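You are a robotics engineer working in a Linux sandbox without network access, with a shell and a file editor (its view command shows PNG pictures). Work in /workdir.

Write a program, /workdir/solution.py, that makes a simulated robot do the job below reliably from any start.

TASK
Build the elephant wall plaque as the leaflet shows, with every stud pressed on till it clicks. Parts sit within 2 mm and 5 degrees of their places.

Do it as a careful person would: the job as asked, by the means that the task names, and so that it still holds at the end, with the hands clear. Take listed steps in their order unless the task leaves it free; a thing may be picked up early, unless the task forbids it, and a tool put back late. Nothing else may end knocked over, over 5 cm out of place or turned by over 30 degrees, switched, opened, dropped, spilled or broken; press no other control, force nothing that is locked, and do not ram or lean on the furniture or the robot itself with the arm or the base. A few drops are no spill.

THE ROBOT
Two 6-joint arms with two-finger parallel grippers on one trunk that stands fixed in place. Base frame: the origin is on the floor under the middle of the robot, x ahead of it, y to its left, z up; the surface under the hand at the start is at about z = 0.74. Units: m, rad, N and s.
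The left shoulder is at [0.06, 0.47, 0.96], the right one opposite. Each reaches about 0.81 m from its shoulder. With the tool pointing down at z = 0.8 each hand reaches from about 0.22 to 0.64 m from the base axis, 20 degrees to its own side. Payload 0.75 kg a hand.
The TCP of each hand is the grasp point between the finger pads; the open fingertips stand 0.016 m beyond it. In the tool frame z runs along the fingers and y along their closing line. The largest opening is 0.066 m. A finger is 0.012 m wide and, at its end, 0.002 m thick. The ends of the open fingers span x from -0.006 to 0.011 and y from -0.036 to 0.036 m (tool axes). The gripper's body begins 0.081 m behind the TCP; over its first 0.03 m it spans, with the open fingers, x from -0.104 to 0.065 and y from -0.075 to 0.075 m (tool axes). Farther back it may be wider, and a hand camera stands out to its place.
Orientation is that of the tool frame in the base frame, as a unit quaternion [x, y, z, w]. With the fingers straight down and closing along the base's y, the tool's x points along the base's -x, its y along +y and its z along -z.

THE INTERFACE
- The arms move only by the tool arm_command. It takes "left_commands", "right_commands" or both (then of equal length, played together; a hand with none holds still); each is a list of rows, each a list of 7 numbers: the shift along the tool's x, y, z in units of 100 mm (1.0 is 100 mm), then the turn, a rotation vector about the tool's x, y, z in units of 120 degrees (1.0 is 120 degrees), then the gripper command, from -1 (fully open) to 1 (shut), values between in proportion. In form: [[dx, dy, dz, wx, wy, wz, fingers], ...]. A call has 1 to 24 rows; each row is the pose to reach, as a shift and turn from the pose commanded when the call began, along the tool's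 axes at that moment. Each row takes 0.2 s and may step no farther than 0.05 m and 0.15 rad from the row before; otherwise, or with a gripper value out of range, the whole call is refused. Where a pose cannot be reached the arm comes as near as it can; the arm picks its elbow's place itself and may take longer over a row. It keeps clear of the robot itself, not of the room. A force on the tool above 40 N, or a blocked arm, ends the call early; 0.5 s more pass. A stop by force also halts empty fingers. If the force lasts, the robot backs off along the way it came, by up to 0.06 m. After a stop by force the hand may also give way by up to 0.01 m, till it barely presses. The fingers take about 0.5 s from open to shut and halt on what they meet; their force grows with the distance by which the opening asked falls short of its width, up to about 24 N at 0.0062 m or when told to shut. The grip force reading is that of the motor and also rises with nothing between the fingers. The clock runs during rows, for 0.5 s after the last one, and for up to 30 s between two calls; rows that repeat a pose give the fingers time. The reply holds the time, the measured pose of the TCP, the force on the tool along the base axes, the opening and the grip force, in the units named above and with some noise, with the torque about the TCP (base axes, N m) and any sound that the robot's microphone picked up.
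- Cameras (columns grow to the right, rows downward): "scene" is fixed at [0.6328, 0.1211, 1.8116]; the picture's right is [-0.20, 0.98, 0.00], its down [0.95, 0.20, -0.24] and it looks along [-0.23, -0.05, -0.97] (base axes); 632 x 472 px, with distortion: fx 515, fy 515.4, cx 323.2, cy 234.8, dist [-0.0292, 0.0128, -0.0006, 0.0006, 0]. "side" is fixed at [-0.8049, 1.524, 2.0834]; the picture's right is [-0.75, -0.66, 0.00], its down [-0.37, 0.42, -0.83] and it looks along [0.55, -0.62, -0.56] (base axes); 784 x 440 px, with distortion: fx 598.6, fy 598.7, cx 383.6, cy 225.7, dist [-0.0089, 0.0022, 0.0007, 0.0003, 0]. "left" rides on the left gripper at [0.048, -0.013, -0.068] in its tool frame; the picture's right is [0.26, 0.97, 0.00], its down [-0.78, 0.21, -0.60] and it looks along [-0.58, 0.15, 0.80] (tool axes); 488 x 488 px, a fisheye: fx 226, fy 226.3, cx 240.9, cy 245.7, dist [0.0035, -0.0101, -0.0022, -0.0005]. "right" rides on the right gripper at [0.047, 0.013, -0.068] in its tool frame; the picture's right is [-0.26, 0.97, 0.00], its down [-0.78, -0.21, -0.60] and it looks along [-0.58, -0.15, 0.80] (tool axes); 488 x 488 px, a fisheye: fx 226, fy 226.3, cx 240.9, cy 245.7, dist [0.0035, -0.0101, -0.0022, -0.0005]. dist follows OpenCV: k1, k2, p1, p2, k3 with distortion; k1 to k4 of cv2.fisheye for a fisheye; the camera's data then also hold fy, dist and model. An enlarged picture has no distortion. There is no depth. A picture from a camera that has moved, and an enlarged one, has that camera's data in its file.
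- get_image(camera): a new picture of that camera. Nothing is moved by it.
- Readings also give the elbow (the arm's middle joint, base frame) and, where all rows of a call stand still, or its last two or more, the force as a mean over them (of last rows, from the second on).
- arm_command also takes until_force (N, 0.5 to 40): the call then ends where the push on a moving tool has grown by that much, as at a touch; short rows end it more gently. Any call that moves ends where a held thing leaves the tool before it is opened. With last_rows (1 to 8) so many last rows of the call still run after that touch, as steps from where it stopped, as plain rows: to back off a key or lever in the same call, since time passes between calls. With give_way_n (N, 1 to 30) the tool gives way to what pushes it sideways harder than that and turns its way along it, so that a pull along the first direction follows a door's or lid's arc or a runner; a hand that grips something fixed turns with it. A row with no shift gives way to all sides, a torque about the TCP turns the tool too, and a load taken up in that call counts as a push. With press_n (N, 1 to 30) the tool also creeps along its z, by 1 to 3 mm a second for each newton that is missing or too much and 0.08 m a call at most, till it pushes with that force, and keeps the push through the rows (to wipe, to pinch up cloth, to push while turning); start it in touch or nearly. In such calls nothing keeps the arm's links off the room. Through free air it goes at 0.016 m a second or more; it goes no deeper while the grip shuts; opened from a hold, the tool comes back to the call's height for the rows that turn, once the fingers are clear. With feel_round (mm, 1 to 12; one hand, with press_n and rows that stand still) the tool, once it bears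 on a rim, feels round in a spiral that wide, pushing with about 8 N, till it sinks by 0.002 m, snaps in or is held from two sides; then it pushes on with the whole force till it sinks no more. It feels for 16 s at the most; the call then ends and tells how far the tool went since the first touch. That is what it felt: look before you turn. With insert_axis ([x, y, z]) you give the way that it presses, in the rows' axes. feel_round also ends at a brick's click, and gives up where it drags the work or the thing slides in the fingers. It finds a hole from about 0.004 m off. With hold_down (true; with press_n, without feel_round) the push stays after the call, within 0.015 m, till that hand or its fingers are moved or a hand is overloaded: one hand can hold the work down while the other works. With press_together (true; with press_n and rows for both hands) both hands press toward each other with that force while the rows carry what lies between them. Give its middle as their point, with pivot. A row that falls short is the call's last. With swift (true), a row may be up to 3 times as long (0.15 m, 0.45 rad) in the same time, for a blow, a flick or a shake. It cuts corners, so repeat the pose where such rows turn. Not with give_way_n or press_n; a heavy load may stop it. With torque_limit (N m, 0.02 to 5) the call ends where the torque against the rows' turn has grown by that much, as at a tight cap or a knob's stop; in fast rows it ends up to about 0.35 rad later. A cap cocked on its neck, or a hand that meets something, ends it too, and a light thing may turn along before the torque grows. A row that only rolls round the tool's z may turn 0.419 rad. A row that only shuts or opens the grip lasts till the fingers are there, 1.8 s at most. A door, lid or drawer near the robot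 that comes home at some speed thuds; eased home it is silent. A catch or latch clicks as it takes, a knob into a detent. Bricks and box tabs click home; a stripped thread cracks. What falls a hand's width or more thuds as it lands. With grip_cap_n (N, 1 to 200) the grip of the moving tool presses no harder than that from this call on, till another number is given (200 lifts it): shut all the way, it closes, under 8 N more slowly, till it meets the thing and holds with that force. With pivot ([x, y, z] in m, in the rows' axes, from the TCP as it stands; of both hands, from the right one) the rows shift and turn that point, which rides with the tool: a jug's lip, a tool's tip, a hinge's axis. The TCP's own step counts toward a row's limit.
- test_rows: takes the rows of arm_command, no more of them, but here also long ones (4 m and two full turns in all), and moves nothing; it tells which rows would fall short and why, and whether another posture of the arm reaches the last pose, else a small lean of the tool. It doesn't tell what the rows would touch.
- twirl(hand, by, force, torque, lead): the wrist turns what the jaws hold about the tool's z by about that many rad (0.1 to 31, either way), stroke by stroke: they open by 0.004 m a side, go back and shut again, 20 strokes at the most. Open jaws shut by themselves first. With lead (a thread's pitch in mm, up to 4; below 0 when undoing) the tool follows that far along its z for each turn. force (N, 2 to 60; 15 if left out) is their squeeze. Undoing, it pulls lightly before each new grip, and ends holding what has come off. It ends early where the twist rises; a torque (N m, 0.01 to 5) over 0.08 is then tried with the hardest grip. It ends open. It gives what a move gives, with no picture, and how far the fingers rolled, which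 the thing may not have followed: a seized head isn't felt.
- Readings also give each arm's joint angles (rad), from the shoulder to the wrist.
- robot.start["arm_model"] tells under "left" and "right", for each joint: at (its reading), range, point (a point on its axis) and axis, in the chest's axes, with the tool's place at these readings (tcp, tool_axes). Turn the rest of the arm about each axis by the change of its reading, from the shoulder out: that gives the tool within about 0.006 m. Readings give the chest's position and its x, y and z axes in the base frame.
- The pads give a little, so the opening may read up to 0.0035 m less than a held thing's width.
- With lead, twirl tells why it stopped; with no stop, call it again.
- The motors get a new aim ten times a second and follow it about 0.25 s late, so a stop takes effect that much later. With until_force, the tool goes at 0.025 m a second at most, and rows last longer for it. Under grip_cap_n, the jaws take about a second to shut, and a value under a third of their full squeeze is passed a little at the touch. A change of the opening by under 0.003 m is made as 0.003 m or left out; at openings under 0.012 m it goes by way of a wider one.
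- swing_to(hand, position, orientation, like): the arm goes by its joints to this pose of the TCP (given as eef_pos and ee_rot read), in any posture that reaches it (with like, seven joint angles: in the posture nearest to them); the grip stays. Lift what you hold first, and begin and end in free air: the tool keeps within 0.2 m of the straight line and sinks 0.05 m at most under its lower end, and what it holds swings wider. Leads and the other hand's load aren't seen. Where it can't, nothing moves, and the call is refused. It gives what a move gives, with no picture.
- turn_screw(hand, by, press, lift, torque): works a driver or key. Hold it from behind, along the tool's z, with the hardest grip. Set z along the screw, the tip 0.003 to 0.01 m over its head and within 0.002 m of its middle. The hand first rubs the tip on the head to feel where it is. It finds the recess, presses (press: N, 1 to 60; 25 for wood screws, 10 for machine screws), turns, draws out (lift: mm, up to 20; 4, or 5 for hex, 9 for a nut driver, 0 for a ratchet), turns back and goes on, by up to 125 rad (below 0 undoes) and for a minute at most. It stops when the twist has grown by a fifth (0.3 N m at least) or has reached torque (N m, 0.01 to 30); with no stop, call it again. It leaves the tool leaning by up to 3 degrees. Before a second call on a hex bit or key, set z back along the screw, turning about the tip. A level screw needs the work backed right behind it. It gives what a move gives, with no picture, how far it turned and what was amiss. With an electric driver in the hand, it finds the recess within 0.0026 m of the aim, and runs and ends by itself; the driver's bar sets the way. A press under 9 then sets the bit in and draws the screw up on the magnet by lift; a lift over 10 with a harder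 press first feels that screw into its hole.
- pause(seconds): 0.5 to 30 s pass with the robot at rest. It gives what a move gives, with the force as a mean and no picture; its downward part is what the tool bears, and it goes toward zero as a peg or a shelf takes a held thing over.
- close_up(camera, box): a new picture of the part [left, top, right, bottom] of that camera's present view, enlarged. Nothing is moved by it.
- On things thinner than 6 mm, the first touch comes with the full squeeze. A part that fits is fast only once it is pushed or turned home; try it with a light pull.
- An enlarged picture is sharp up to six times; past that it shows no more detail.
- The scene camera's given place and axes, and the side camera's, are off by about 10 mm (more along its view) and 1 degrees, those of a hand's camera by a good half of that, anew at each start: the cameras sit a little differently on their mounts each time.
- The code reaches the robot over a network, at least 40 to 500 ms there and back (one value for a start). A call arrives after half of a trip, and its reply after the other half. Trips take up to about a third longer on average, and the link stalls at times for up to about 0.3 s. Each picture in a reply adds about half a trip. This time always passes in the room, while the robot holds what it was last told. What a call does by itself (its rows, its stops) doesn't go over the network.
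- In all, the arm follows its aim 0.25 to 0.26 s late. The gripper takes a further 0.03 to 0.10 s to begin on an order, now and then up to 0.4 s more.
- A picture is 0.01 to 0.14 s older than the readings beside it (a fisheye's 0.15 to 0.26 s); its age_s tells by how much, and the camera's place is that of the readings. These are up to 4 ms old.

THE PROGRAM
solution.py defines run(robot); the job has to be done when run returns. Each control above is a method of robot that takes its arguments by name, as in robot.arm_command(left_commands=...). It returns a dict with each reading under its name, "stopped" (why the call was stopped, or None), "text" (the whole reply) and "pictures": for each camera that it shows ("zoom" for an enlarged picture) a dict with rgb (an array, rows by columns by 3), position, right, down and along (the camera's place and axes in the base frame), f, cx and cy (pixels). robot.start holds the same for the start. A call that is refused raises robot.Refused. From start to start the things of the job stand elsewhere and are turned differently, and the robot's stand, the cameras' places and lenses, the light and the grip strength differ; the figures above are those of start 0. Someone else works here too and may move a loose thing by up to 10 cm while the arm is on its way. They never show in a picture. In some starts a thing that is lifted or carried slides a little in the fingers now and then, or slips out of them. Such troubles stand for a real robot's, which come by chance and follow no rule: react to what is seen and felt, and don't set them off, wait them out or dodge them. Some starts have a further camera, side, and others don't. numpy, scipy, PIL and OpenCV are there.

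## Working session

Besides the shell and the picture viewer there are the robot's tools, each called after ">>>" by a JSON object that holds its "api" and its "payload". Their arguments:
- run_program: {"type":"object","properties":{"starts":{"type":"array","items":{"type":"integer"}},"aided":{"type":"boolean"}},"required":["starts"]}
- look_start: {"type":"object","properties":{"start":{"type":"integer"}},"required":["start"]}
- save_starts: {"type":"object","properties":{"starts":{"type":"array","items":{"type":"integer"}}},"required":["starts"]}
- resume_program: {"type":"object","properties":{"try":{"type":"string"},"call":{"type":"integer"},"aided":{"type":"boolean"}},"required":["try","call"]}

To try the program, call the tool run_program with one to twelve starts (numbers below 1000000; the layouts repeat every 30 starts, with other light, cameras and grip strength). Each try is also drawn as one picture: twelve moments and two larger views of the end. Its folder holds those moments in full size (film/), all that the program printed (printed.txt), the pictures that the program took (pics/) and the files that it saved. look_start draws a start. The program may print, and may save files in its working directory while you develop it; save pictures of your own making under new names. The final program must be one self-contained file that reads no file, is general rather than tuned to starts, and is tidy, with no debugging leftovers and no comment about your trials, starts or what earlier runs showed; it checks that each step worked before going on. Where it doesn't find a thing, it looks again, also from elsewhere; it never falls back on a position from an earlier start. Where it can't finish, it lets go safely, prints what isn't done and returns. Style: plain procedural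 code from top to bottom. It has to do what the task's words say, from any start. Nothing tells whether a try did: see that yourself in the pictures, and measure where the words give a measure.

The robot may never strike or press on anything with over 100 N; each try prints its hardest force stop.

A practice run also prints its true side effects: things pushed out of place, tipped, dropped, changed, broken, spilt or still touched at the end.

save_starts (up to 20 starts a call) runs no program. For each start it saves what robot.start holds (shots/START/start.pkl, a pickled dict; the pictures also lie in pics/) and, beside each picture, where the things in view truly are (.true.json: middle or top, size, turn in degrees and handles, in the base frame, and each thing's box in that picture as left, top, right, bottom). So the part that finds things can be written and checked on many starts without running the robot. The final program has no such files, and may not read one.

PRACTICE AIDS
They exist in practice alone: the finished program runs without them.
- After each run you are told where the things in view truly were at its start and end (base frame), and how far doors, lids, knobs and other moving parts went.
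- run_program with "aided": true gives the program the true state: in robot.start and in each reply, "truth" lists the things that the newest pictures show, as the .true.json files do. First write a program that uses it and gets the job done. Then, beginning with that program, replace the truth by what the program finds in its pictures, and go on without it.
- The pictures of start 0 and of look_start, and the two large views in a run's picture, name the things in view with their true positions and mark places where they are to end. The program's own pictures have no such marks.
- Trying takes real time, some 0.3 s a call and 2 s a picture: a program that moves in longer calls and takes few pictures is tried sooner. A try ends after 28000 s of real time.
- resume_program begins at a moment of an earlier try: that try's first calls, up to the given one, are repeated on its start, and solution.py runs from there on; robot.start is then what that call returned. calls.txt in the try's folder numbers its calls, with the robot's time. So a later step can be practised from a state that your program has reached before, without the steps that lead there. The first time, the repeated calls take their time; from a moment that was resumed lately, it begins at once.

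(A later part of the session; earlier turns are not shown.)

```bash
cd /workdir && cat src/s5_look.py
```

```text
# ---------------------------------------------------------------- looking

# Stages of fitting, from coarse to fine.
FINE_MARKS = [(0.6, 6), (0.6, 4)]
ANY_MARKS = [(4, 8), (3, 8), (2, 8), (1.4, 8), (1, 8)] + FINE_MARKS
CLOSE_MARKS = [(2, 6), (1, 6), (1, 4)]
OUTLINE = [(3, 10), (2, 6), (1.4, 4)]
RINGS = [(5, 6), (3, 6), (2, 4), (1.5, 3)]
ROUGHLY = (20, 20, 20, 0.05, 0.05, 0.1)             # how far off a first guess at the plaque may be
ASKEW = np.array([6, 6, 6, 0.25, 0.25, 0.15])       # how far off a thing may be after a mishap
ALIKE = np.array([1, 1, 0, 0, 0, 30]) / 15          # scales the gap between two sightings of one thing to under 1
WELL_SEEN = 0.32                                    # a sighting of less merit is only a guess
# The tool's poses over the plaque for calibrating: outward, across, height, roll and lean (degrees).
ROUND = ((-70, 0, 190, 0, 0), (-20, 70, 120, -70, 0), (0, 30, 110, -155, -20), (-90, 20, 130, -20, 10),
         (-20, -30, 100, 10, 20), (-20, -70, 110, 70, 0), (20, -10, 120, 150, -25), (0, 0, 95, 30, -10))


def shoot(robot, arm):
    """A picture from a hand's camera, with the joint angles and the camera's true pose."""
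    picture = robot.get_image(camera=arm["hand"])["pictures"][arm["hand"]]
    picture["q"] = arm["q"] = solve(arm["told"], read_camera(picture) @ inv(arm["mount"]), arm["q"])
    picture["pose"] = tool(arm) @ arm["camera"]
    return picture


def zoom(robot, arm, points):
    """An enlarged picture of these points from a hand's camera."""
    pixels = project(arm["lens"], carry(inv(tool(arm) @ arm["camera"]), points))
    middle = np.clip((pixels.min(0) + pixels.max(0)) / 2, 60, 428)
    half = np.clip(np.ptp(pixels, axis=0).max() / 2 + 10, 42, min(120, middle.min(), 487 - middle.max()))
    picture = robot.close_up(camera=arm["hand"], box=np.r_[middle - half, middle + half].astype(int).tolist())
    picture = picture["pictures"]["zoom"]
    told = forward(arm["told"], arm["q"])[0] @ arm["mount"]
    picture["pose"] = tool(arm) @ arm["camera"] @ inv(told) @ read_camera(picture)
    return picture


def overhead(picture, centre, radius, step):
    """A square of level ground round centre: its points, their pixels and which of them the picture shows."""
    span = np.arange(-radius, radius + step, step)
    points = lifted(np.stack(np.meshgrid(span, span), -1)) + centre
    pixels = project(picture, carry(inv(picture["pose"]), points))
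    return points, pixels, within(picture, pixels)


def summits(scores, least, count):
    """The rows and columns of the highest local maxima."""
    found = np.argwhere((scores >= cv2.dilate(scores, np.ones((13, 13)))) & (scores > least))
    return [tuple(at) for at in sorted(found, key=lambda at: -scores[tuple(at)])[:count]]


def seek_plaque(picture, height):
    """The plaque's pose as told by a teal flower and the red border, or None."""
    points, pixels, shown = overhead(picture, (420, 0, height), 500, 2.0)
    teal, red = (sample(likeness(picture, colour), pixels) * shown for colour in (TEAL, RED))
    teal, red = cv2.blur(teal, (13, 13)), cv2.blur(red, (9, 9)) - cv2.blur(red, (21, 21))
    border, fits = lifted(np.vstack([KIT["plaque"]["dots"][0], (-118, -74)])), []
    for at in summits(teal, 0.08, 6):
        poses = [flat(*points[at], yaw) @ flat(-118, -74) for yaw in np.radians(np.arange(0, 360, 1.5))]
        spots = np.array([carry(T, border) - points[0, 0] for T in poses])[..., :2] / 2
        scores = np.clip(sample(red, spots[:, :-1]), 0, 0.05).mean(1) + 0.1 * sample(teal, spots[:, -1:])[:, 0]
        for k, _ in summits(scores[:, None], 0, 3):
            fits.append(refine(KIT["plaque"], picture, poses[k], ANY_MARKS, (poses[k], ROUGHLY)))
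    best = max(fits, key=lambda fit: fit["count"], default=None)
    dbg("seek plaque", sorted(f["count"] for f in fits)[::-1][:6])  #D
    return flat(*best["T"][:3, 3], yaw_of(best["T"])) if best and best["count"] > 400 else None


def find_plaque(robot):
    """Looks for the plaque with the hands parked, and then from several places above the table."""
    for arm in ARMS.values():
        park(robot, arm)
    height = 753 if WORK["plaque"] is None else WORK["plaque"][2, 3]
    for hand, place, yaw in (("left", (380, 180, 960), -1.4), ("right", (360, -60, 960), 1.4),
                             ("left", (340, 60, 980), 0), ("left", (400, 320, 960), -1.4),
                             ("right", (380, -240, 960), 1.4)):
        take_turn(robot, ARMS[hand])
        move(robot, ARMS[hand], raised(tool(ARMS[hand]), max(0, 900 - tool(ARMS[hand])[2, 3])), leaning(place, yaw))
        found = seek_plaque(shoot(robot, ARMS[hand]), height)
        if found is not None:
            return found
    raise RuntimeError("the plaque isn't to be seen")


def fit_arm(arm, views, tips):
    """Fits the joints' offsets, the camera's mount and the stand's place to views of the plaque and fingertips."""
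    def corrected(x):
        stand = WORK["plaque"] @ twist(x[12:]) @ inv(WORK["plaque"])
        told = arm["told"]
        return dict(told, at=told["at"] - x[:6], points=carry(stand, told["points"]), tool=stand @ told["tool"],
                    axes=told["axes"] @ stand[:3, :3].T), arm["mount"] @ twist(x[6:12])

    def misses(x):
        chain, camera = corrected(x)
        found = [weight @ untwist(inv(forward(chain, q)[0] @ camera @ T) @ WORK["plaque"]) for q, T, weight in views]
        if tips is not None:
            found.append((carry(camera, tips) - TIP)[1:] / 0.1)
        return np.concatenate(found + [x / spread])

    spread = np.r_[[0.05] * 6, [6] * 3, [0.012] * 3, 20, 20, 12, 0.008, 0.008, 0.08]
    result = least_squares(misses, np.zeros(18), x_scale=spread, loss="soft_l1")
    arm["true"], arm["camera"] = corrected(result.x)
    arm["offset"] = norm(result.x[12:14])
    arm["x"] = result.x  #D
    return np.abs(result.fun[:6 * len(views)]).reshape(-1, 6).max(1)


def seek_shifted(picture):
    """The plaque's best fit within 100 mm of where it was.  Its long lines alone would fit at many places."""
    plaque, spots = KIT["plaque"], np.vstack([circle((0, 0), 20 * ring, 6 * ring) for ring in range(1, 6)])
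    starts = [WORK["plaque"] @ flat(*spot) for spot in spots]
    fits = [refine(plaque, picture, T, [(6, 10)] + ANY_MARKS[:2], (T, ROUGHLY)) for T in starts]
    fits.sort(key=lambda fit: -fit["count"])
    return most(refine(plaque, picture, fit["T"], ANY_MARKS, (fit["T"], ROUGHLY)) for fit in fits[:5])


def view_plaque(arm, picture, first=False):
    """How well the plaque fits, and a view for fit_arm: joint angles, the plaque from the camera and its weight."""
    picture["pose"] = forward(arm["true"], picture["q"])[0] @ arm["camera"]
    fit = refine(KIT["plaque"], picture, WORK["plaque"], ANY_MARKS)
    if first and fit["share"] < 0.65:
        fit = refine(KIT["plaque"], picture, most([fit, seek_shifted(picture)])["T"], ANY_MARKS)
    weight = inv(np.linalg.cholesky(4 * fit["cov"] + np.diag(np.repeat([0.3, 0.001], 3) ** 2)))
    return fit["share"] * (fit["count"] > 250), (picture["q"], inv(picture["pose"]) @ fit["T"], weight)


def view_tips(arm, pictures):
    """Where the point between the open fingertips lies in the camera's frame."""
    sites = np.array([[x, side * (arm["width"] / 2 + 0.14), 0] for side in (1, -1) for x in np.linspace(-2, 5, 12)])
    model = {"colour": BLACK, "rims": sites[None], "outward": -np.sign(sites) * [0, 1, 0]}
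    T, spread, found = pose(DOWN @ np.diag([-1, -1, 1]), TIP), (0.01, 3, 3, 1e-4, 1e-4, 1e-4), []
    for picture in pictures:
        fit = refine(model, dict(picture, pose=arm["camera"]), T, OUTLINE, (T, spread), match_outline)
        if fit["share"] > 0.8:
            found.append(carry(inv(arm["camera"]), fit["T"][:3, 3]))
    return np.median(found, axis=0) if len(found) > 2 else None


def calibrate(robot, arm):
    """Looks at the plaque from a round of poses and learns where the hand truly is."""
    for attempt in range(3):
        arm["true"], arm["camera"] = arm["told"], arm["mount"]
        if attempt:
            WORK["plaque"] = find_plaque(robot)
        take_turn(robot, arm)
        middle, side = WORK["plaque"][:3, 3], np.sign(arm["told"]["points"][1, 1])
        bearing = np.arctan2(*(middle - arm["told"]["points"][1])[1::-1])
        pictures, views, enough = [], [], 0.5 - 0.1 * attempt
        for out, across, height, roll, lean in ROUND:
            place = middle + carry(flat(yaw=bearing), (out, side * across, height))
            goal = drawn_in(arm["true"], leaning(place, bearing + side * np.radians(roll), np.radians(lean)), 570)
            travel(robot, arm, flat(x=min(0, middle[0] + 10 - goal[0, 3])) @ goal)
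            pictures.append(shoot(robot, arm))
            share, view = view_plaque(arm, pictures[-1], not views)
            if share > enough:
                views.append(view)
                fit_arm(arm, views, None)
        seen = [view_plaque(arm, picture) for picture in pictures]
        WORK["plaque"] = WORK["plaque"] @ flat(yaw=np.pi)
        turned = [view_plaque(arm, picture) for picture in pictures]
        dbg("flip", len(views), np.array([[share for share, _ in one] for one in (seen, turned)]).round(2).tolist())  #D
        if sum(share for share, _ in turned) > sum(share for share, _ in seen):
            seen = turned
        else:
            WORK["plaque"] = WORK["plaque"] @ flat(yaw=np.pi)
        views = [view for share, view in seen if share > enough]
        if len(views) > 3:
            views = [view for view, miss in zip(views, fit_arm(arm, views, None)) if miss < 3]
        if len(views) >= 6 - attempt and arm["offset"] < 40 * (attempt + 1):
            fit_arm(arm, views, view_tips(arm, pictures))
            dbg("calibrate", arm["hand"], len(views), np.degrees(arm["x"][:6]).round(1), arm["x"][6:9].round(1), arm["x"][12:15].round(1))  #D
            return
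    raise RuntimeError(f"the {arm['hand']} hand's camera can't make out the plaque")


def shift_plaque(T):
    """Takes the plaque to have slid over the table to T, or to T turned by half a turn."""
    change = inv(WORK["plaque"]) @ T
    WORK["plaque"] = WORK["plaque"] @ flat(*change[:2, 3], 0, np.arctan(np.tan(yaw_of(change))))


def watch_plaque(picture, spread=4.0):
    """Measures the plaque anew, within about spread of where it was.  Says whether enough of it is seen there."""
    old = WORK["plaque"]
    prior = (old, np.array([1, 1, 0.4, 0.001, 0.001, 0.008]) * spread)
    fit = most(refine(KIT["plaque"], picture, old, stages, prior) for stages in (FINE_MARKS, ANY_MARKS))
    dbg("plaque", fit["count"], "%.2f" % fit["share"], deg(inv(old) @ fit["T"]), "sd", np.sqrt(np.diag(fit["cov"]))[:3])  #D
    picture["fit"] = ("plaque", fit)  #D
    if spread > 2 and fit["share"] < 0.65:
        other = seek_shifted(picture)
        dbg("shifted", other["count"], "%.2f" % other["share"], deg(inv(old) @ other["T"]))  #D
        if other["count"] > 1.3 * fit["count"]:
            if other["count"] > 200 and other["share"] > 0.45:
                shift_plaque(other["T"])
            return False
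    if fit["count"] > 120:
        WORK["plaque"] = fit["T"]
    return fit["count"] > 120


def stencil(model, yaw, step):
    """Weights that sum a thing's own ground and take off a band round it, and its inlay if it has one."""
    half = int(norm(model["edge"], axis=1).max() / step) + 7
    inside = np.zeros((2 * half + 1, 2 * half + 1), np.uint8)
    corners = carry(flat(yaw=yaw), lifted(model["edge"]))[:, :2] / step + half
    cv2.fillPoly(inside, [np.round(16 * corners).astype(np.int32)], 1, shift=4)
    band = cv2.dilate(inside, np.ones((3, 3)), iterations=5) - cv2.dilate(inside, np.ones((3, 3)), iterations=2)
    if not model.get("inlay"):
        return inside / inside.sum() - band / band.sum()
    disc = cv2.circle(np.zeros_like(inside), (half, half), int(model["inlay"] / step), 1, -1)
    return (inside - disc) / (inside - disc).sum() - 0.6 * band / band.sum() - 0.4 * disc / disc.sum()


def rested(picture, kind, point):
    """Slides a point along the line of sight to where a thing's top would be if it lay on the plaque or a part."""
    eye = picture["pose"][:3, 3]
    for ground in fitted()[::-1] + [{"kind": "plaque", "T": WORK["plaque"]}]:
        top = eye + (point - eye) * (ground["T"][2, 3] + KIT[kind]["thick"] - eye[2]) / (point[2] - eye[2])
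        if "marks" in KIT[ground["kind"]] and covers(ground, top):
            return top
    return point


def hints(picture, kind, centre, radius):
    """Places within radius of centre that look like this kind of thing: a score and the likeliest poses."""
    model = KIT[kind]
    points, pixels, shown = overhead(picture, (*centre[:2], WORK["plaque"][2, 3] + 1), radius + 50, 1.5)
    like = sample(likeness(picture, model["colour"]), pixels) * shown
    yaws = np.radians(np.arange(0, 360, 10)) if "marks" in model else [0]
    scores = np.array([cv2.filter2D(like, -1, stencil(model, yaw, 1.5)) for yaw in yaws])
    ground = cv2.medianBlur((255 * like.clip(0, 0.45)).astype(np.uint8), 71) / 255
    best = scores.max(0) / (1 - ground) * (norm(points[..., :2] - centre[:2], axis=-1) < radius)
    found = []
    for at in summits(best, 0.25, 8) if "marks" in model else summits(best, 0.12, 14):
        top, likeliest = rested(picture, kind, points[at]), np.argsort(-scores[:, at[0], at[1]])[:4]
        found.append((best[at], [flat(*top, yaws[k]) for k in likeliest]))
    return found


def by_leaflet(T):
    """Whether a pose lies behind the plaque, where the leaflet's drawings might pass for things."""
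    x, y = T[:2, 3] - WORK["plaque"][:2, 3]
    return x > 150 and abs(y) < 200


def credit(kind, T):
    """How far a sighting is to be trusted.  Shadows pass for black, and fitted parts for others of their colour."""
    colour = KIT[kind]["colour"]
    doubts = sum(other["kind"] == kind and norm(gap(other["T"], T) * ALIKE) < 1 for other in WORK["missed"])
    doubts += 2 * any(KIT[other["kind"]]["colour"] == colour and covers(other, T[:3, 3], 8) for other in fitted())
    return (0.55 if colour == BLACK else 1) / 2 ** doubts


def seek(picture, kinds, centre, radius):
    """The things of these kinds that a picture shows lying flat within radius of centre."""
    spread, found = (8, 8, 4, 0.005, 0.005, 0.2), []
    for kind in kinds:
        for score, poses in hints(picture, kind, centre, radius):
            fit = most(refine(KIT[kind], picture, T, OUTLINE, (T, spread), match_outline) for T in poses)
            T, share = fit["T"], fit["count"] / len(KIT[kind]["outward"])
            merit = share * np.sqrt(score) * credit(kind, T)
            if share > 0.65 and abs(T[2, 3] - poses[0][2, 3]) < 16 and (merit > 0.65 or not by_leaflet(T)):
                found.append({"kind": kind, "T": T, "merit": merit})
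    return found


def seek_overturned(robot, arm, picture, kind, centre, radius):
    """Finds an overturned part by two dark holes in bare wood, and tells by its edges which hole is which."""
    points, pixels, shown = overhead(picture, (*centre[:2], WORK["plaque"][2, 3] + 1), radius, 1.0)
    light = sample(blurred(picture, 0.5), pixels).max(-1).clip(1, 255)
    woody = cv2.blur(sample(likeness(picture, WOOD), pixels), (15, 15)) > 0.5
    dark = 1 - cv2.blur(light, (3, 3)) / cv2.morphologyEx(light, cv2.MORPH_CLOSE, np.ones((11, 11)))
    dots = [points[at] for at in summits(dark * (cv2.erode(1.0 * (woody & shown), np.ones((3, 3)))), 0.3, 10)]
    model, (first, last), found = KIT[kind], lifted(KIT[kind]["holes"][[0, -1]]), []
    pairs = [(a, b) for a, b in combinations(dots, 2) if abs(norm(b - a) / norm(last - first) - 1) < 0.15]
    dbg("overturned", len(dots), [(a.round(), b.round()) for a, b in pairs])  #D
    for a, b in pairs[:3]:
        yaw = np.angle((b - a) @ [1, 1j, 0] / ((last - first) @ [1, 1j, 0]))
        poses = [flat(*(a + b) / 2, yaw + turn) @ flat(*-(first + last) / 2) for turn in (0, np.pi)]
        closer = zoom(robot, arm, np.vstack([carry(T, model["rims"][0]) for T in poses]))
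        fit = most(fit_closely(model, [closer], T, ASKEW, T) for T in poses)
        closer["fit"] = (kind, fit); dbg(fit["count"], "%.2f" % fit["share"], deg(fit["T"]))  #D
        if fit["share"] > 0.6 and fit["T"][2, 2] > 0.85:
            found.append({"kind": kind, "T": fit["T"], "merit": fit["share"] * credit(kind, fit["T"])})
    return found


def rim_near(picture, thing):
    """Points round a thing where the grey edge of a large patch borders on the table's wood: a tray's rim."""
    radius = norm(KIT[thing["kind"]]["edge"], axis=1).max() + 40
    points, pixels, shown = overhead(picture, thing["T"][:3, 3], radius, 1.5)
    rgb = sample(blurred(picture, 0.5), pixels)
    light = shown * rgb.max(-1) / np.percentile(rgb.max(-1), 70)
    woody, free = sample(likeness(picture, WOOD), pixels) > 0.5, np.ones(shown.shape, np.uint8)
    for other in WORK["loose"]:
        cv2.fillPoly(free, [((outline_of(other) - points[0, 0])[:, :2] / 1.5).astype(np.int32)], 0)
    wood, rest = (cv2.morphologyEx((mask & (light > 0.35)).astype(np.uint8), cv2.MORPH_OPEN, np.ones((8, 8)))
                  for mask in (woody & free, cv2.blur(1.0 * woody, (5, 5)) < 0.55))
    grey = (np.ptp(rgb, axis=-1) < 0.2 * rgb.max(-1)) & (light > 0.55)
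    return points[grey & (free & rest & cv2.dilate(wood, np.ones((7, 7))) > 0)][::2]


def outline_of(thing):
    return carry(thing["T"], lifted(KIT[thing["kind"]]["edge"]))


def covers(thing, point, margin=0):
    return depth_in(outline_of(thing), point) > -margin


def fitted():
    return [{"kind": kind, "T": WORK["plaque"] @ place, "merit": 9} for kind, place in WORK["fitted"]]


def bears(thing, top):
    """Whether this is a fitted part on which something with its top at that point could lie."""
    return thing["merit"] == 9 and "marks" in KIT[thing["kind"]] and top[2] > thing["T"][2, 3] + 6


def piled(one, other):
    """Whether two loose parts are so plain and so unlike that both are to be believed where they overlap."""
    models = KIT[one["kind"]], KIT[other["kind"]]
    return (models[0]["colour"] != models[1]["colour"] and all("marks" in model for model in models)
            and all(0.6 < thing["merit"] < 9 for thing in (one, other)))


def distinct(things):
    """Of things that would overlap, keeps the likeliest.  A part counts for more than a stud."""
    kept = fitted()
    for thing in sorted(things, key=lambda thing: -thing["merit"] * (1.5 if "marks" in KIT[thing["kind"]] else 1)):
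        inner = 0.7 * outline_of(thing)[::4] + 0.3 * thing["T"][:3, 3]
        others = [other for other in kept if not bears(other, thing["T"][:3, 3]) and not piled(thing, other)]
        if not any(np.mean([covers(other, point) for point in inner]) > 0.3 for other in others):
            kept.append(thing)
    return kept[len(WORK["fitted"]):]


def search(robot, arm, kinds, centre, radius):
    """Adds what the hand sees of these kinds to the loose things.  Studs are too small to tell unless enlarged."""
    picture = shoot(robot, arm)
    studs = [kind for kind in kinds if "radius" in KIT[kind]]
    parts = [kind for kind in kinds if "marks" in KIT[kind]]
    WORK["loose"] = distinct(WORK["loose"] + seek(picture, parts, centre, radius))
    for kind in parts:
        if kind in WORK["dropped"] and lacking(kind):
            WORK["loose"] = distinct(WORK["loose"] + seek_overturned(robot, arm, picture, OVER + kind, centre, radius))
    specks = [hint for kind in studs for hint in hints(picture, kind, centre, radius)]
    specks = [poses[0][:3, 3] for _, poses in sorted(specks, key=lambda hint: -hint[0])]
    specks.sort(key=lambda p: p[2] > WORK["plaque"][2, 3] + 15)
    for _ in range(6):
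        seen = [thing for thing in WORK["loose"] + fitted() if thing["merit"] > WELL_SEEN]
        specks = [p for p in specks if not any(covers(thing, p, 6) and not bears(thing, p) for thing in seen)]
        if not specks or not any(lacking(kind) for kind in studs):
            break
        near = np.array([p for p in specks if norm(p - specks[0]) < 100])
        middle = near[0] + np.clip((near.min(0) + near.max(0)) / 2 - near[0], -40, 40)
        closer = zoom(robot, arm, middle + lifted(circle((0, 0), 70)))
        WORK["loose"] = distinct(WORK["loose"] + seek(closer, studs, middle, 80))
        specks = [p for p in specks if norm((p - middle)[:2]) > 60]


def known(kind):
    """How many loose things of this kind have been seen well."""
    return sum(thing["kind"] in (kind, OVER + kind) and thing["merit"] > WELL_SEEN for thing in WORK["loose"])


def needed(kind):
    """How many things of this kind are yet to be fitted."""
    return [step[0] for step in STEPS[len(WORK["fitted"]):]].count(kind)


def lacking(kind):
    return known(kind) < needed(kind)


def survey(robot, arm, strips, x=420):
    """Looks over strips of the table on an arm's side of the plaque for the things that aren't known."""
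    side = np.sign(arm["told"]["points"][1, 1])
    for strip in strips:
        kinds = [kind for kind in KIT if lacking(kind)]
        if kinds:
            take_turn(robot, arm)
            place = (x, WORK["plaque"][1, 3] + side * strip, WORK["plaque"][2, 3] + 190)
            travel(robot, arm, drawn_in(arm["true"], leaning(place, -side * 1.5)))
            search(robot, arm, kinds, tool(arm)[:3, 3], 380)
            dbg("survey", arm["hand"], strip, " ".join("%s%.2f" % (t["kind"][:3], t["merit"]) for t in WORK["loose"]))  #D


def fit_closely(model, zooms, T, spread, rough):
    """Fits a thing's marks or rings.  A poor fit is tried from other starts, and at last with the thing askew."""
    marked = "marks" in model
    matcher, stages = (match, CLOSE_MARKS) if marked else (match_rings, RINGS)
    turns = np.array([1, 1, 1, 1, 1, 1e-3 if "radius" in model else 1])
    starts = [(rough, stages)]
    if "radius" not in model:
        starts += [(T, stages[1:]), (T, [(4, 8), (3, 6)] + stages)]
    fit = most(refine(model, zooms, *start, (T, turns * spread), matcher) for start in starts)
    for spot in np.vstack([circle((0, 0), radius, 6 * radius) for radius in ([2] if marked else [1, 2, 3, 4])]):
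        if fit["share"] < 0.78:
            fit = most([fit, refine(model, zooms, T @ flat(*spot), stages, (T, turns * spread), matcher)])
    askew, prior, foot = fit, (T, turns * ASKEW), flat(z=-model["thick"])
    stages = [(8, 12), (6, 8), (3, 8)][:2 + marked] + stages
    for scatter in np.random.default_rng(0).normal(size=(16 if marked else 100, 6)):
        if askew["share"] < 0.7 or (askew is not fit and askew["share"] < 0.8):
            start = T @ foot @ twist(scatter * prior[1] * np.repeat([0.3, 1], 3)) @ inv(foot)
            if marked:
                start = refine(model, zooms, start, [(8, 10), (5, 8), (3, 6)], prior, match_outline)["T"]
            askew = most([askew, refine(model, zooms, start, stages, prior, matcher)])
    return askew if askew["count"] > 1.25 * fit["count"] and askew["share"] > 0.62 else fit


def measure(robot, arm, picture, kind, T, spread):
    """Fits a thing near the pose T in a picture and then in enlargements.  Returns its pose, or None."""
    model = KIT[kind]
    prior = (T, np.r_[spread[:5], 1e-4] if "radius" in model else spread)
    fit = refine(model, picture, T, OUTLINE, prior, match_outline)
    rims = carry(fit["T"] if fit["share"] > 0.4 else T, model["rims"].reshape(-1, 3))
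    pixels = project(picture, carry(inv(picture["pose"]), rims))
    aside = norm(pixels - 243, axis=1)
    rims, pixels = (points[aside < max(165, aside.min() + 50)] for points in (rims, pixels))
    along = pixels[:, np.ptp(pixels, axis=0).argmax()]
    halves = along > (along.min() + along.max()) / 2
    zooms = [zoom(robot, arm, points) for points in ([rims[halves], rims[~halves]] if np.ptp(along) > 200 else [rims])]
    fit = most(refine(model, zooms, start, [(6, 8), (3, 6), (2, 4)], prior, match_outline) for start in (T, fit["T"]))
    dbg("measure", kind, "outline", fit["count"], "%.2f" % fit["share"], deg(inv(T) @ fit["T"]))  #D
    zooms[-1]["asked"] = (kind, T, spread, fit["T"], len(zooms))  #D
    fit = fit_closely(model, zooms, T, np.array(spread), fit["T"])
    DBG[-1] += " lines %d %.2f %s" % (fit["count"], fit["share"], deg(inv(T) @ fit["T"]))  #D
    for z in zooms: z["fit"] = (kind, dict(fit, good=fit.get("good", []) if len(zooms) == 1 else []))  #D
    sure = fit["share"] > (0.35 if "marks" in model else 0.55) and fit["count"] > 0.25 * len(model["sites"])
    return fit["T"] if sure else None
```

```bash
cd /workdir && cat dev/dbg.py dev/ed.py dev/full.py dev/util.py; cat /tmp/t10.py; ls runs/046_start129 runs/045_start129 | head -40
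```

```text
# ---- debugging aids (stripped from the final build)
import pickle, time, resource
np.set_printoptions(precision=2, suppress=True, linewidth=200)
TRACE, LOG, DBG, SNAPS, RECENT, BEGUN = [], [], [], {}, [], time.time()
LIMIT = 6000
def dbg(*a):
    DBG.append("[%d] " % len(LOG) + " ".join(str(x) for x in a))
def slim(p):
    return {k: v for k, v in p.items() if isinstance(k, str) and k != "rgb"}
class Spy:
    def __init__(s, robot): s.robot = robot; s.start = robot.start; s.Refused = robot.Refused
    def __getattr__(s, name):
        def f(**k):
            if time.time() - BEGUN > LIMIT: raise KeyboardInterrupt("time limit")
            r = getattr(s.robot, name)(**k)
            LOG.append({"name": name, "args": k, "reply": {a: b for a, b in r.items() if a not in ("pictures", "text")}, "pics": dict(r.get("pictures") or {}),
                        "plaque": WORK["plaque"], "q": {h: (a["q"], a.get("aim")) for h, a in ARMS.items()}})
            if LOG[-1]["pics"]: RECENT.append(LOG[-1])
            while len(RECENT) > 4:
                e = RECENT.pop(0); e["pics"] = {c: slim(p) for c, p in e["pics"].items()}
            if len(LOG) % 50 == 0:
                dbg("TIME %.0f cpu %.0f mem %d" % (time.time() - BEGUN, time.process_time(), resource.getrusage(0).ru_maxrss // 1024))
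                open("dbg.txt", "w").write("\n".join(DBG) + "\n")
            return r
        return f
def dump(robot):
    for e in RECENT: e["pics"] = {c: slim(p) for c, p in e["pics"].items()}
    arms = {h: dict(a, lens=slim(a["lens"])) for h, a in ARMS.items()}
    dbg("TIME %.0f cpu %.0f mem %d" % (time.time() - BEGUN, time.process_time(), resource.getrusage(0).ru_maxrss // 1024))
    pickle.dump({"log": LOG, "arms": arms, "work": WORK, "snaps": SNAPS}, open("log.pkl", "wb"))
    open("dbg.txt", "w").write("\n".join(DBG) + "\n")
def deg(T):
    v = untwist(T); v[3:] = np.degrees(v[3:]); return v.round(1)
def snapshot():
    SNAPS[len(LOG)] = pickle.dumps(({h: dict(a, lens=slim(a["lens"])) for h, a in ARMS.items()}, WORK))
def restore(text):
    import base64
    arms, work = pickle.loads(base64.b64decode(text)); ARMS.update(arms); WORK.update(work)
    for m in KIT.values():
        if "marks" in m: prepare(m)
def sub(f,a,b):
    f='/workdir/src/'+f; s=open(f).read(); assert s.count(a)==1,(f,a[:60],s.count(a)); open(f,'w').write(s.replace(a,b))
def fun(f,name,new):
    import re
    f='/workdir/src/'+f; s=open(f).read(); m=re.search(r'^def %s\(.*?(?=^\S|\Z)'%name,s.replace('def %s('%name,'def %s('%name),re.S|re.M)
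    i=s.index('def %s('%name); m=re.search(r'\n+(?=\S)|\n*\Z',s[i+4:]); j=i+4+m.start()
    open(f,'w').write(s[:i]+new.strip('\n')+s[j:] if new.strip() else s[:i]+s[j:].lstrip('\n'))
job = run
def run(robot):
    robot = Spy(robot)
    try:
        job(robot)
    except BaseException as e:
        import traceback; print(traceback.format_exc()[-400:])
    finally:
        dump(robot)
import json,pickle,sys,os,time,glob
import numpy as np
for f in sorted(glob.glob('/workdir/src/s[0-9]*.py'))+['/workdir/dev/dbg.py']: exec(compile(open(f).read(),f,'exec'))
np.set_printoptions(precision=2, suppress=True, linewidth=200)
def deg6(T):
    v=untwist(T); v[3:]=np.degrees(v[3:]); return v
def overlay(p,items,scale=1):
    im=cv2.resize(p['rgb'][:,:,::-1],None,fx=scale,fy=scale,interpolation=cv2.INTER_CUBIC)
    for model,fit in items:
        T=inv(p['pose'])@fit['T']
        if 'sites' in model and not fit.get('outline'): S=model['sites']
        else:
            eye,rims,n=inv(T)[:3,3],model['rims'],model['outward']; S=rims[(((rims-eye)*eye[2]/(eye[2]-rims[...,2:]))*n).sum(-1).argmax(0),np.arange(len(n))]
        uv=(project(p,carry(T,S))+.5)*scale-.5; g=np.zeros(len(uv),bool); g[[i for i in fit.get('good',[]) if i<len(g)]]=True
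        for q,ok in zip(uv,g): cv2.circle(im,tuple(np.round(q*16).astype(int)),12,(0,255,0) if ok else (255,0,0),-1,cv2.LINE_AA,4)
    return im
def grid(ims,n=3,size=None):
    if size: ims=[cv2.resize(i,(size,size),interpolation=cv2.INTER_AREA) for i in ims]
    ims=list(ims)+[np.zeros_like(ims[0])]*(-len(ims)%n); cv2.imwrite('/tmp/a.png',np.vstack([np.hstack(ims[i:i+n]) for i in range(0,len(ims),n)]))
def last(k=1): return sorted(glob.glob('/workdir/runs/*'))[-k]
def truth(s):
    th={}
    for f in glob.glob(f'/workdir/shots/{s}/pics/*.true.json'):
        for t in json.load(open(f))['things']: th[(t['name'],tuple(t['centre']))]=t
    return list(th.values())
def loadlog(d):
    d='/workdir/runs/'+os.path.basename(d)
    D=pickle.load(open(d+'/log.pkl','rb')); ARMS.update(D['arms']); WORK.update(D['work']); SNAPS.update(D.get('snaps',{}))
    if 'sites' not in KIT['plaque']: [prepare(m) for m in KIT.values() if 'marks' in m]
    files=sorted((f for f in glob.glob(d+'/pics/*.png') if not os.path.basename(f).startswith('000_')),key=lambda f:int(os.path.basename(f).split('_')[0]))
    for f,e in zip(files,[e for e in D['log'] if e['pics']]): e['file']=f
    return D['log']
def pic(e):
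    c,p=list(e['pics'].items())[0]; p=dict(p)
    p['rgb']=cv2.imdecode(p['png'],1) if 'png' in p else cv2.imread(e['file'])[:,:,::-1].copy()
    return p
def plot(series,title='',w=260,h=220):
    im=np.full((h,w,3),255,np.uint8); P=np.vstack([np.c_[x,y] for x,y,c in series]); lo,hi=P.min(0),P.max(0); sp=np.maximum(hi-lo,1e-9)
    f=lambda p:np.round((p-lo)/sp*[w-20,-(h-40)]+[10,h-20]).astype(int)
    z=f(np.zeros(2)); cv2.line(im,(0,z[1]),(w,z[1]),(200,200,200)); cv2.line(im,(z[0],0),(z[0],h),(200,200,200))
    for x,y,c in series:
        for p in f(np.c_[x,y]): cv2.circle(im,tuple(map(int,p)),1,c,-1)
    cv2.putText(im,'%s y %.3g..%.3g'%(title,lo[1],hi[1]),(2,12),0,.4,(0,0,0)); cv2.putText(im,'x %.3g..%.3g'%(lo[0],hi[0]),(2,h-5),0,.4,(0,0,0)); cv2.rectangle(im,(0,0),(w-1,h-1),(0,0,0))
    return im
import sys; sys.path.insert(0,'/workdir/dev')
from util import *
L=loadlog('046_start131')
for a in ARMS.values(): a['true']=a['told']
WORK['loose']=[]
def worst():
    WORK['fitted']=[]; out=[]
    for kind,layers,pins in STEPS:
        place=place_of(kind,layers,pins); pts=obstacles(None)
        out.append(min((grasps(kind)[2]+cheapest_end(a,kind,place,pts,1)).min() for a in ARMS.values()))
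        WORK['fitted'].append((kind,place))
    return max(out)
t=time.time()
xs=range(290,560,20)
print('      ',' '.join('%3d'%x for x in xs))
for yaw in (0,90,180,270):
  for y in (-100,0,100,200,280):
    row=[]
    for x in xs:
        WORK['plaque']=flat(x,y,753,np.radians(yaw)); w=worst(); row.append('  -' if w>99 else '%3.0f'%w)
    print('%3d %4d'%(yaw,y),' '.join(row))
print(time.time()-t)
runs/045_start129:
calls.txt
film
film.png
pics
printed.txt
solution.py

runs/046_start129:
calls.txt
dbg.txt
film
film.png
log.pkl
pics
printed.txt
solution.py
```

```bash
cd /workdir; for d in runs/045*; do echo "$d: $(tr '\n' ' ' < $d/printed.txt | cut -c1-900)"; done
```

```text
runs/045_start120: The plaque is built. 
runs/045_start121: Trying again: a tray's rim is in the way beside the leg. The plaque is built. 
runs/045_start122: Trying again: a tray's rim is in the way beside the ear. The plaque is built. 
runs/045_start123: Trying again: a tray's rim is in the way beside the ear. Trying again: the mirror stud sits too badly in the fingers. Trying again: the mirror stud sits too badly in the fingers. The plaque is built. 
runs/045_start124: Trying again: the mirror stud isn't where it was. Trying again: a tray's rim is in the way beside the mirror stud. The plaque is built. 
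runs/045_start125: Trying again: a tray's rim is in the way beside the howdah. The plaque is built. 
runs/045_start126: Trying again: the left arm didn't get to its goal (stopped in row 5 (left hand): the held thing left the tool; the commanded pose is now the measured one). Trying again: a tray's rim is in the way beside the ear. The plaque is built. 
runs/045_start127: Trying again: the body isn't where it was. The plaque is built. 
runs/045_start128: Trying again: a tray's rim is in the way beside the ear. The plaque is built. 
runs/045_start129: Trying again: the body isn't where it was. Trying again: the left arm didn't get to its goal (stopped in row 5 (left hand): the held thing left the tool; the commanded pose is now the measured one). Trying again: the left arm didn't get to its goal (it is out of reach). Trying again: the left arm didn't get to its goal (it is out of reach). Trying again: the left arm didn't get to its goal (it is out of reach). Trying again: the left arm didn't get to its goal (it is out of reach). Trying again: the left arm didn't get to its goal (it is out of reach). Trying again: the left arm didn't get to its goal (it is out of reach). Trying again: the left arm didn't get to its goal (stopped in row 5 (left hand): the held thing left the tool; the commanded pose is now the measured one). Trying again: the left arm didn't get to its goal (stopped in row 6 (left hand): the held thing left the tool; th
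runs/045_start130: Trying again: a tray's rim is in the way beside the ear. The plaque is built. 
runs/045_start131: Trying again: the body has slipped. Trying again: the body can't be laid down there. Trying again: the body isn't where it was. Trying again: the trunk isn't where it was. Trying again: the fingers don't get down beside the trunk. Trying again: the cloth isn't where it was. Trying again: the head isn't where it was. Trying again: a tray's rim is in the way beside the mirror stud. The plaque is built. 
```

View /workdir/runs/045_start129/film.png

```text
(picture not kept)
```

```bash
cd /workdir && cat runs/045_start129/printed.txt | cut -c1-110 | uniq -c; wc -l runs/045_start129/calls.txt; sed -n '1,3p' runs/045_start129/calls.txt | cut -c1-300; grep -n -i 'reach\|stopped\|left the' runs/045_start129/calls.txt | cut -c1-260 | head -20; cat dev/mkr.sh dev/x_.py dev/rest.py
```

```text
      1 Trying again: the body isn't where it was.
      1 Trying again: the left arm didn't get to its goal (stopped in row 5 (left hand): the held thing left the tool;
      6 Trying again: the left arm didn't get to its goal (it is out of reach).
      1 Trying again: the left arm didn't get to its goal (stopped in row 5 (left hand): the held thing left the tool;
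      1 Trying again: the left arm didn't get to its goal (stopped in row 6 (left hand): the held thing left the tool;
      3 Trying again: the leg doesn't go on its pins.
      1 The hands aren't drawn back yet: the leg can't be laid down there.
      1 Not fitted: leg, leg, leg, leg, howdah, trunk, cloth, head, ear, yellow stud, yellow stud, yellow stud, yellow
823 runs/045_start129/calls.txt
1 4.3 s arm_command
2 7.6 s arm_command
3 11.9 s arm_command
#!/bin/sh
# mkr.sh exp.py run call : experiment resumed from a snapshot
cd /workdir; cat src/s[0-9]*.py dev/dbg.py > solution.py
python - <<F >> solution.py
import pickle,base64
print("SNAP = %r" % base64.b64encode(pickle.load(open("runs/$2/log.pkl","rb"))["snaps"][$3]).decode())
F
cat dev/$1 >> solution.py; python -m py_compile solution.py
job = run
_advance, _rng, _done = advance, np.random.default_rng(3), set()
def advance(robot, kind, place, pins):
    n = len(WORK["fitted"])
    if n in (0, 2, 5, 8, 11, 15, 18) and n not in _done and not any(on_plaque(t) for t in WORK["loose"]):
        _done.add(n); a = _rng.integers(4) * np.pi / 2 + _rng.normal() * 0.08; d = _rng.uniform(15, 70)
        WORK["slides"] += [np.zeros(2)] * 4 * (n > 0)
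        if n: WORK["plaque"] = WORK["plaque"] @ flat(d * np.cos(a), d * np.sin(a)); dbg("INJECT", n, "%.0f %.0f" % (d * np.cos(a), d * np.sin(a)))
    return _advance(robot, kind, place, pins)
def run(robot):
    robot = Spy(robot)
    try:
        job(robot)
    except BaseException as e:
        import traceback; print(traceback.format_exc()[-400:])
    finally:
        dump(robot)
def run(robot):
    robot = Spy(robot)
    try:
        restore(SNAP)
        del STEPS[20:]
        build(robot)
    except BaseException as e:
        import traceback; print(traceback.format_exc()[-600:])
    finally:
        dump(robot)
```

```bash
cd /workdir && cat src/s3_kin.py; grep -n 'def ' src/s2_vision.py
```

```text
# ---------------------------------------------------------------- the arms' geometry

JOINTS = [0, 1, 3, 4, 5, 6]             # the third of the seven readings is no joint
DOWN = np.diag([-1.0, 1.0, -1.0])       # the tool pointing down, its camera toward the robot
TIP = np.array([1.5, 0, 16])            # midway between the fingers' ends, in the tool frame
WRIST = np.array([0, 0, -200])
STIFFNESS = np.array([43, 265, 227, 10.4, 37, 10.4]) * 1000     # of the joints, in N mm a radian
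STRETCH = 592                           # the farthest the wrist goes from the shoulder
BEND = 0.3                              # the least it is bent


def read_chain(start, hand):
    """An arm's joints and tool as the robot tells them."""
    model = start["arm_model"][hand]
    chest = pose(np.array(start["chest axes"]).T, 1000 * np.array(start["chest position"]))
    axes = np.array(model["axis"])[JOINTS] @ chest[:3, :3].T
    tool = pose(Rotation.from_matrix(np.array(model["tool_axes"]).T).as_matrix(), 1000 * np.array(model["tcp"]))
    return {"at": np.array(model["at"])[JOINTS], "range": np.array(model["range"])[JOINTS],
            "points": carry(chest, 1000 * np.array(model["point"])[JOINTS]),
            "axes": axes / norm(axes, axis=1)[:, None], "tool": chest @ tool}


def read_tool(reply, hand):
    return pose(Rotation.from_quat(reply[hand + "_ee_rot"]).as_matrix(), 1000 * np.array(reply[hand + "_eef_pos"]))


def read_camera(picture):
    axes = np.array([picture["right"], picture["down"], picture["along"]]).T
    return pose(Rotation.from_matrix(axes).as_matrix(), 1000 * np.array(picture["position"]))


def forward(chain, q):
    """The tool's pose at joint angles q, and the 6 x 6 Jacobian of its shift and turn."""
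    T, points, axes = np.eye(4), np.zeros((6, 3)), np.zeros((6, 3))
    for k in range(6):
        points[k], axes[k] = carry(T, chain["points"][k]), T[:3, :3] @ chain["axes"][k]
        turn = cv2.Rodrigues(chain["axes"][k] * (q[k] - chain["at"][k]))[0]
        T = T @ pose(turn, chain["points"][k] - turn @ chain["points"][k])
    T = T @ chain["tool"]
    return T, np.vstack([np.cross(axes, T[:3, 3] - points).T, axes.T])


def gap(T, goal):
    """The shift and the turn, both along the base's axes, that lead from T to goal."""
    return np.r_[goal[:3, 3] - T[:3, 3], Rotation.from_matrix(goal[:3, :3] @ T[:3, :3].T).as_rotvec()]


def solve(chain, goal, q):
    """The joint angles near q that bring the tool to goal."""
    for _ in range(20):
        T, jacobian = forward(chain, q)
        step = np.linalg.solve(jacobian.T @ jacobian + 1e-5 * np.eye(6), jacobian.T @ gap(T, goal))
        q = q + step / max(1, np.abs(step).max() / 0.3)
        if np.abs(step).max() < 1e-5:
            break
    return q


def stretch(chain, T):
    return norm(carry(T, WRIST) - chain["points"][1])


def drawn_in(chain, T, limit=STRETCH):
    """The pose, shifted level toward the shoulder if the wrist would be farther from it than limit."""
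    out = carry(T, WRIST) - chain["points"][1]
    share = min(1, np.sqrt(max(limit ** 2 - out[2] ** 2, 1)) / norm(out[:2]))
    return flat(*(share - 1) * out[:2]) @ T


def wrist_bends(chain, poses):
    """For poses of the tool: the forearm's direction, the elbow's axis and how far the wrist bends down about it."""
    out = poses[:, :3, :3] @ WRIST + poses[:, :3, 3] - chain["points"][1]
    bearing = np.arctan2(out[:, 1], out[:, 0])
    slope = np.arctan2(out[:, 2], norm(out[:, :2], axis=1)) - np.arccos(np.minimum(norm(out, axis=1), 600) / 606)
    forearm = np.c_[np.cos(bearing) * np.cos(slope), np.sin(bearing) * np.cos(slope), np.sin(slope)]
    hinge, along = np.c_[-np.sin(bearing), np.cos(bearing), 0 * bearing], poses[:, :3, 2]
    return forearm, hinge, np.arctan2((np.cross(forearm, along) * hinge).sum(1), (forearm * along).sum(1))


def kept_bent(chain, T):
    """The pose, tipped inward where the wrist would be so straight that it might flip over."""
    _, hinge, bend = wrist_bends(chain, T[None])
    return pose(cv2.Rodrigues(hinge[0] * max(0, BEND - bend[0]))[0] @ T[:3, :3], T[:3, 3])


def upper_arm(out):
    """The shoulder's angle that puts the wrist at out from it, with the elbow up."""
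    rise = np.arctan2(out[..., 2], norm(out[..., :2], axis=-1))
    return np.pi / 2 - 0.197 - rise - np.arccos(np.minimum(norm(out, axis=-1), 600) / 606)


def posture(chain, goal):
    """The joint angles for a pose, elbow up and wrist bent down."""
    out = carry(goal, WRIST) - chain["points"][1]
    bearing, sign = np.arctan2(out[1], out[0]), np.sign(chain["axes"][0, 2])
    shoulder, elbow = upper_arm(out), 2 * np.arccos(min(norm(out), 600) / 606) + 0.197
    roll = bearing - np.arctan2(-goal[0, 1], goal[1, 1])
    q = solve(chain, goal, np.array([sign * bearing, shoulder, elbow, 0, np.pi - shoulder - elbow, sign * roll]))
    return np.r_[q[:5], (q[5] + np.pi) % (2 * np.pi) - np.pi]


def line(chain, q, goal):
    """Joint angles along a straight line to goal.  The tool turns about the vertical, so its load stays level."""
    start, change = forward(chain, q)[0], posture(chain, kept_bent(chain, goal)) - q
    turn = goal[:3, :3] @ start[:3, :3].T
    spin = np.arctan2(turn[1, 0] - turn[0, 1], turn[0, 0] + turn[1, 1])
    spin += 2 * np.pi * np.round((np.sign(chain["axes"][0, 2]) * (change[0] - change[5]) - spin) / (2 * np.pi))
    lean = Rotation.from_matrix(flat(yaw=-spin)[:3, :3] @ turn).as_rotvec()
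    shift = goal[:3, 3] - start[:3, 3]
    count = int(max(np.hypot(spin, norm(lean)) / 0.11, norm(shift) / 25)) + 1
    path = []
    for share in np.arange(1, count + 1) / count:
        rotation = flat(yaw=share * spin)[:3, :3] @ cv2.Rodrigues(share * lean)[0] @ start[:3, :3]
        T = kept_bent(chain, pose(rotation, start[:3, 3] + share * shift))
        q = solve(chain, drawn_in(chain, T, STRETCH + 6), q)
        path.append(q)
    return path


def leaning(place, yaw=0, lean=0):
    """The tool at a place, turned by yaw.  A lean above 0 points it outward and lowers the camera's side."""
    return flat(*place, yaw) @ twist(np.array([0, 0, 0, 0, -lean, 0])) @ pose(DOWN)
10:def project(picture, points):
29:def within(picture, pixels, margin=2):
37:def sample(image, pixels):
41:def blurred(picture, blur):
47:def prepare(model):
84:def match(model, picture, T, blur, reach):
109:def likeness(picture, colour):
122:def match_outline(model, picture, T, blur, reach):
142:def match_rings(model, picture, T, blur, reach):
159:def pixel_sizes(picture, T, sites, normals):
167:def slopes(T, sites, normals):
175:def peaks(found, nearness):
187:def refine(model, pictures, T, stages, prior=None, matcher=match):
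217:def most(fits):
```

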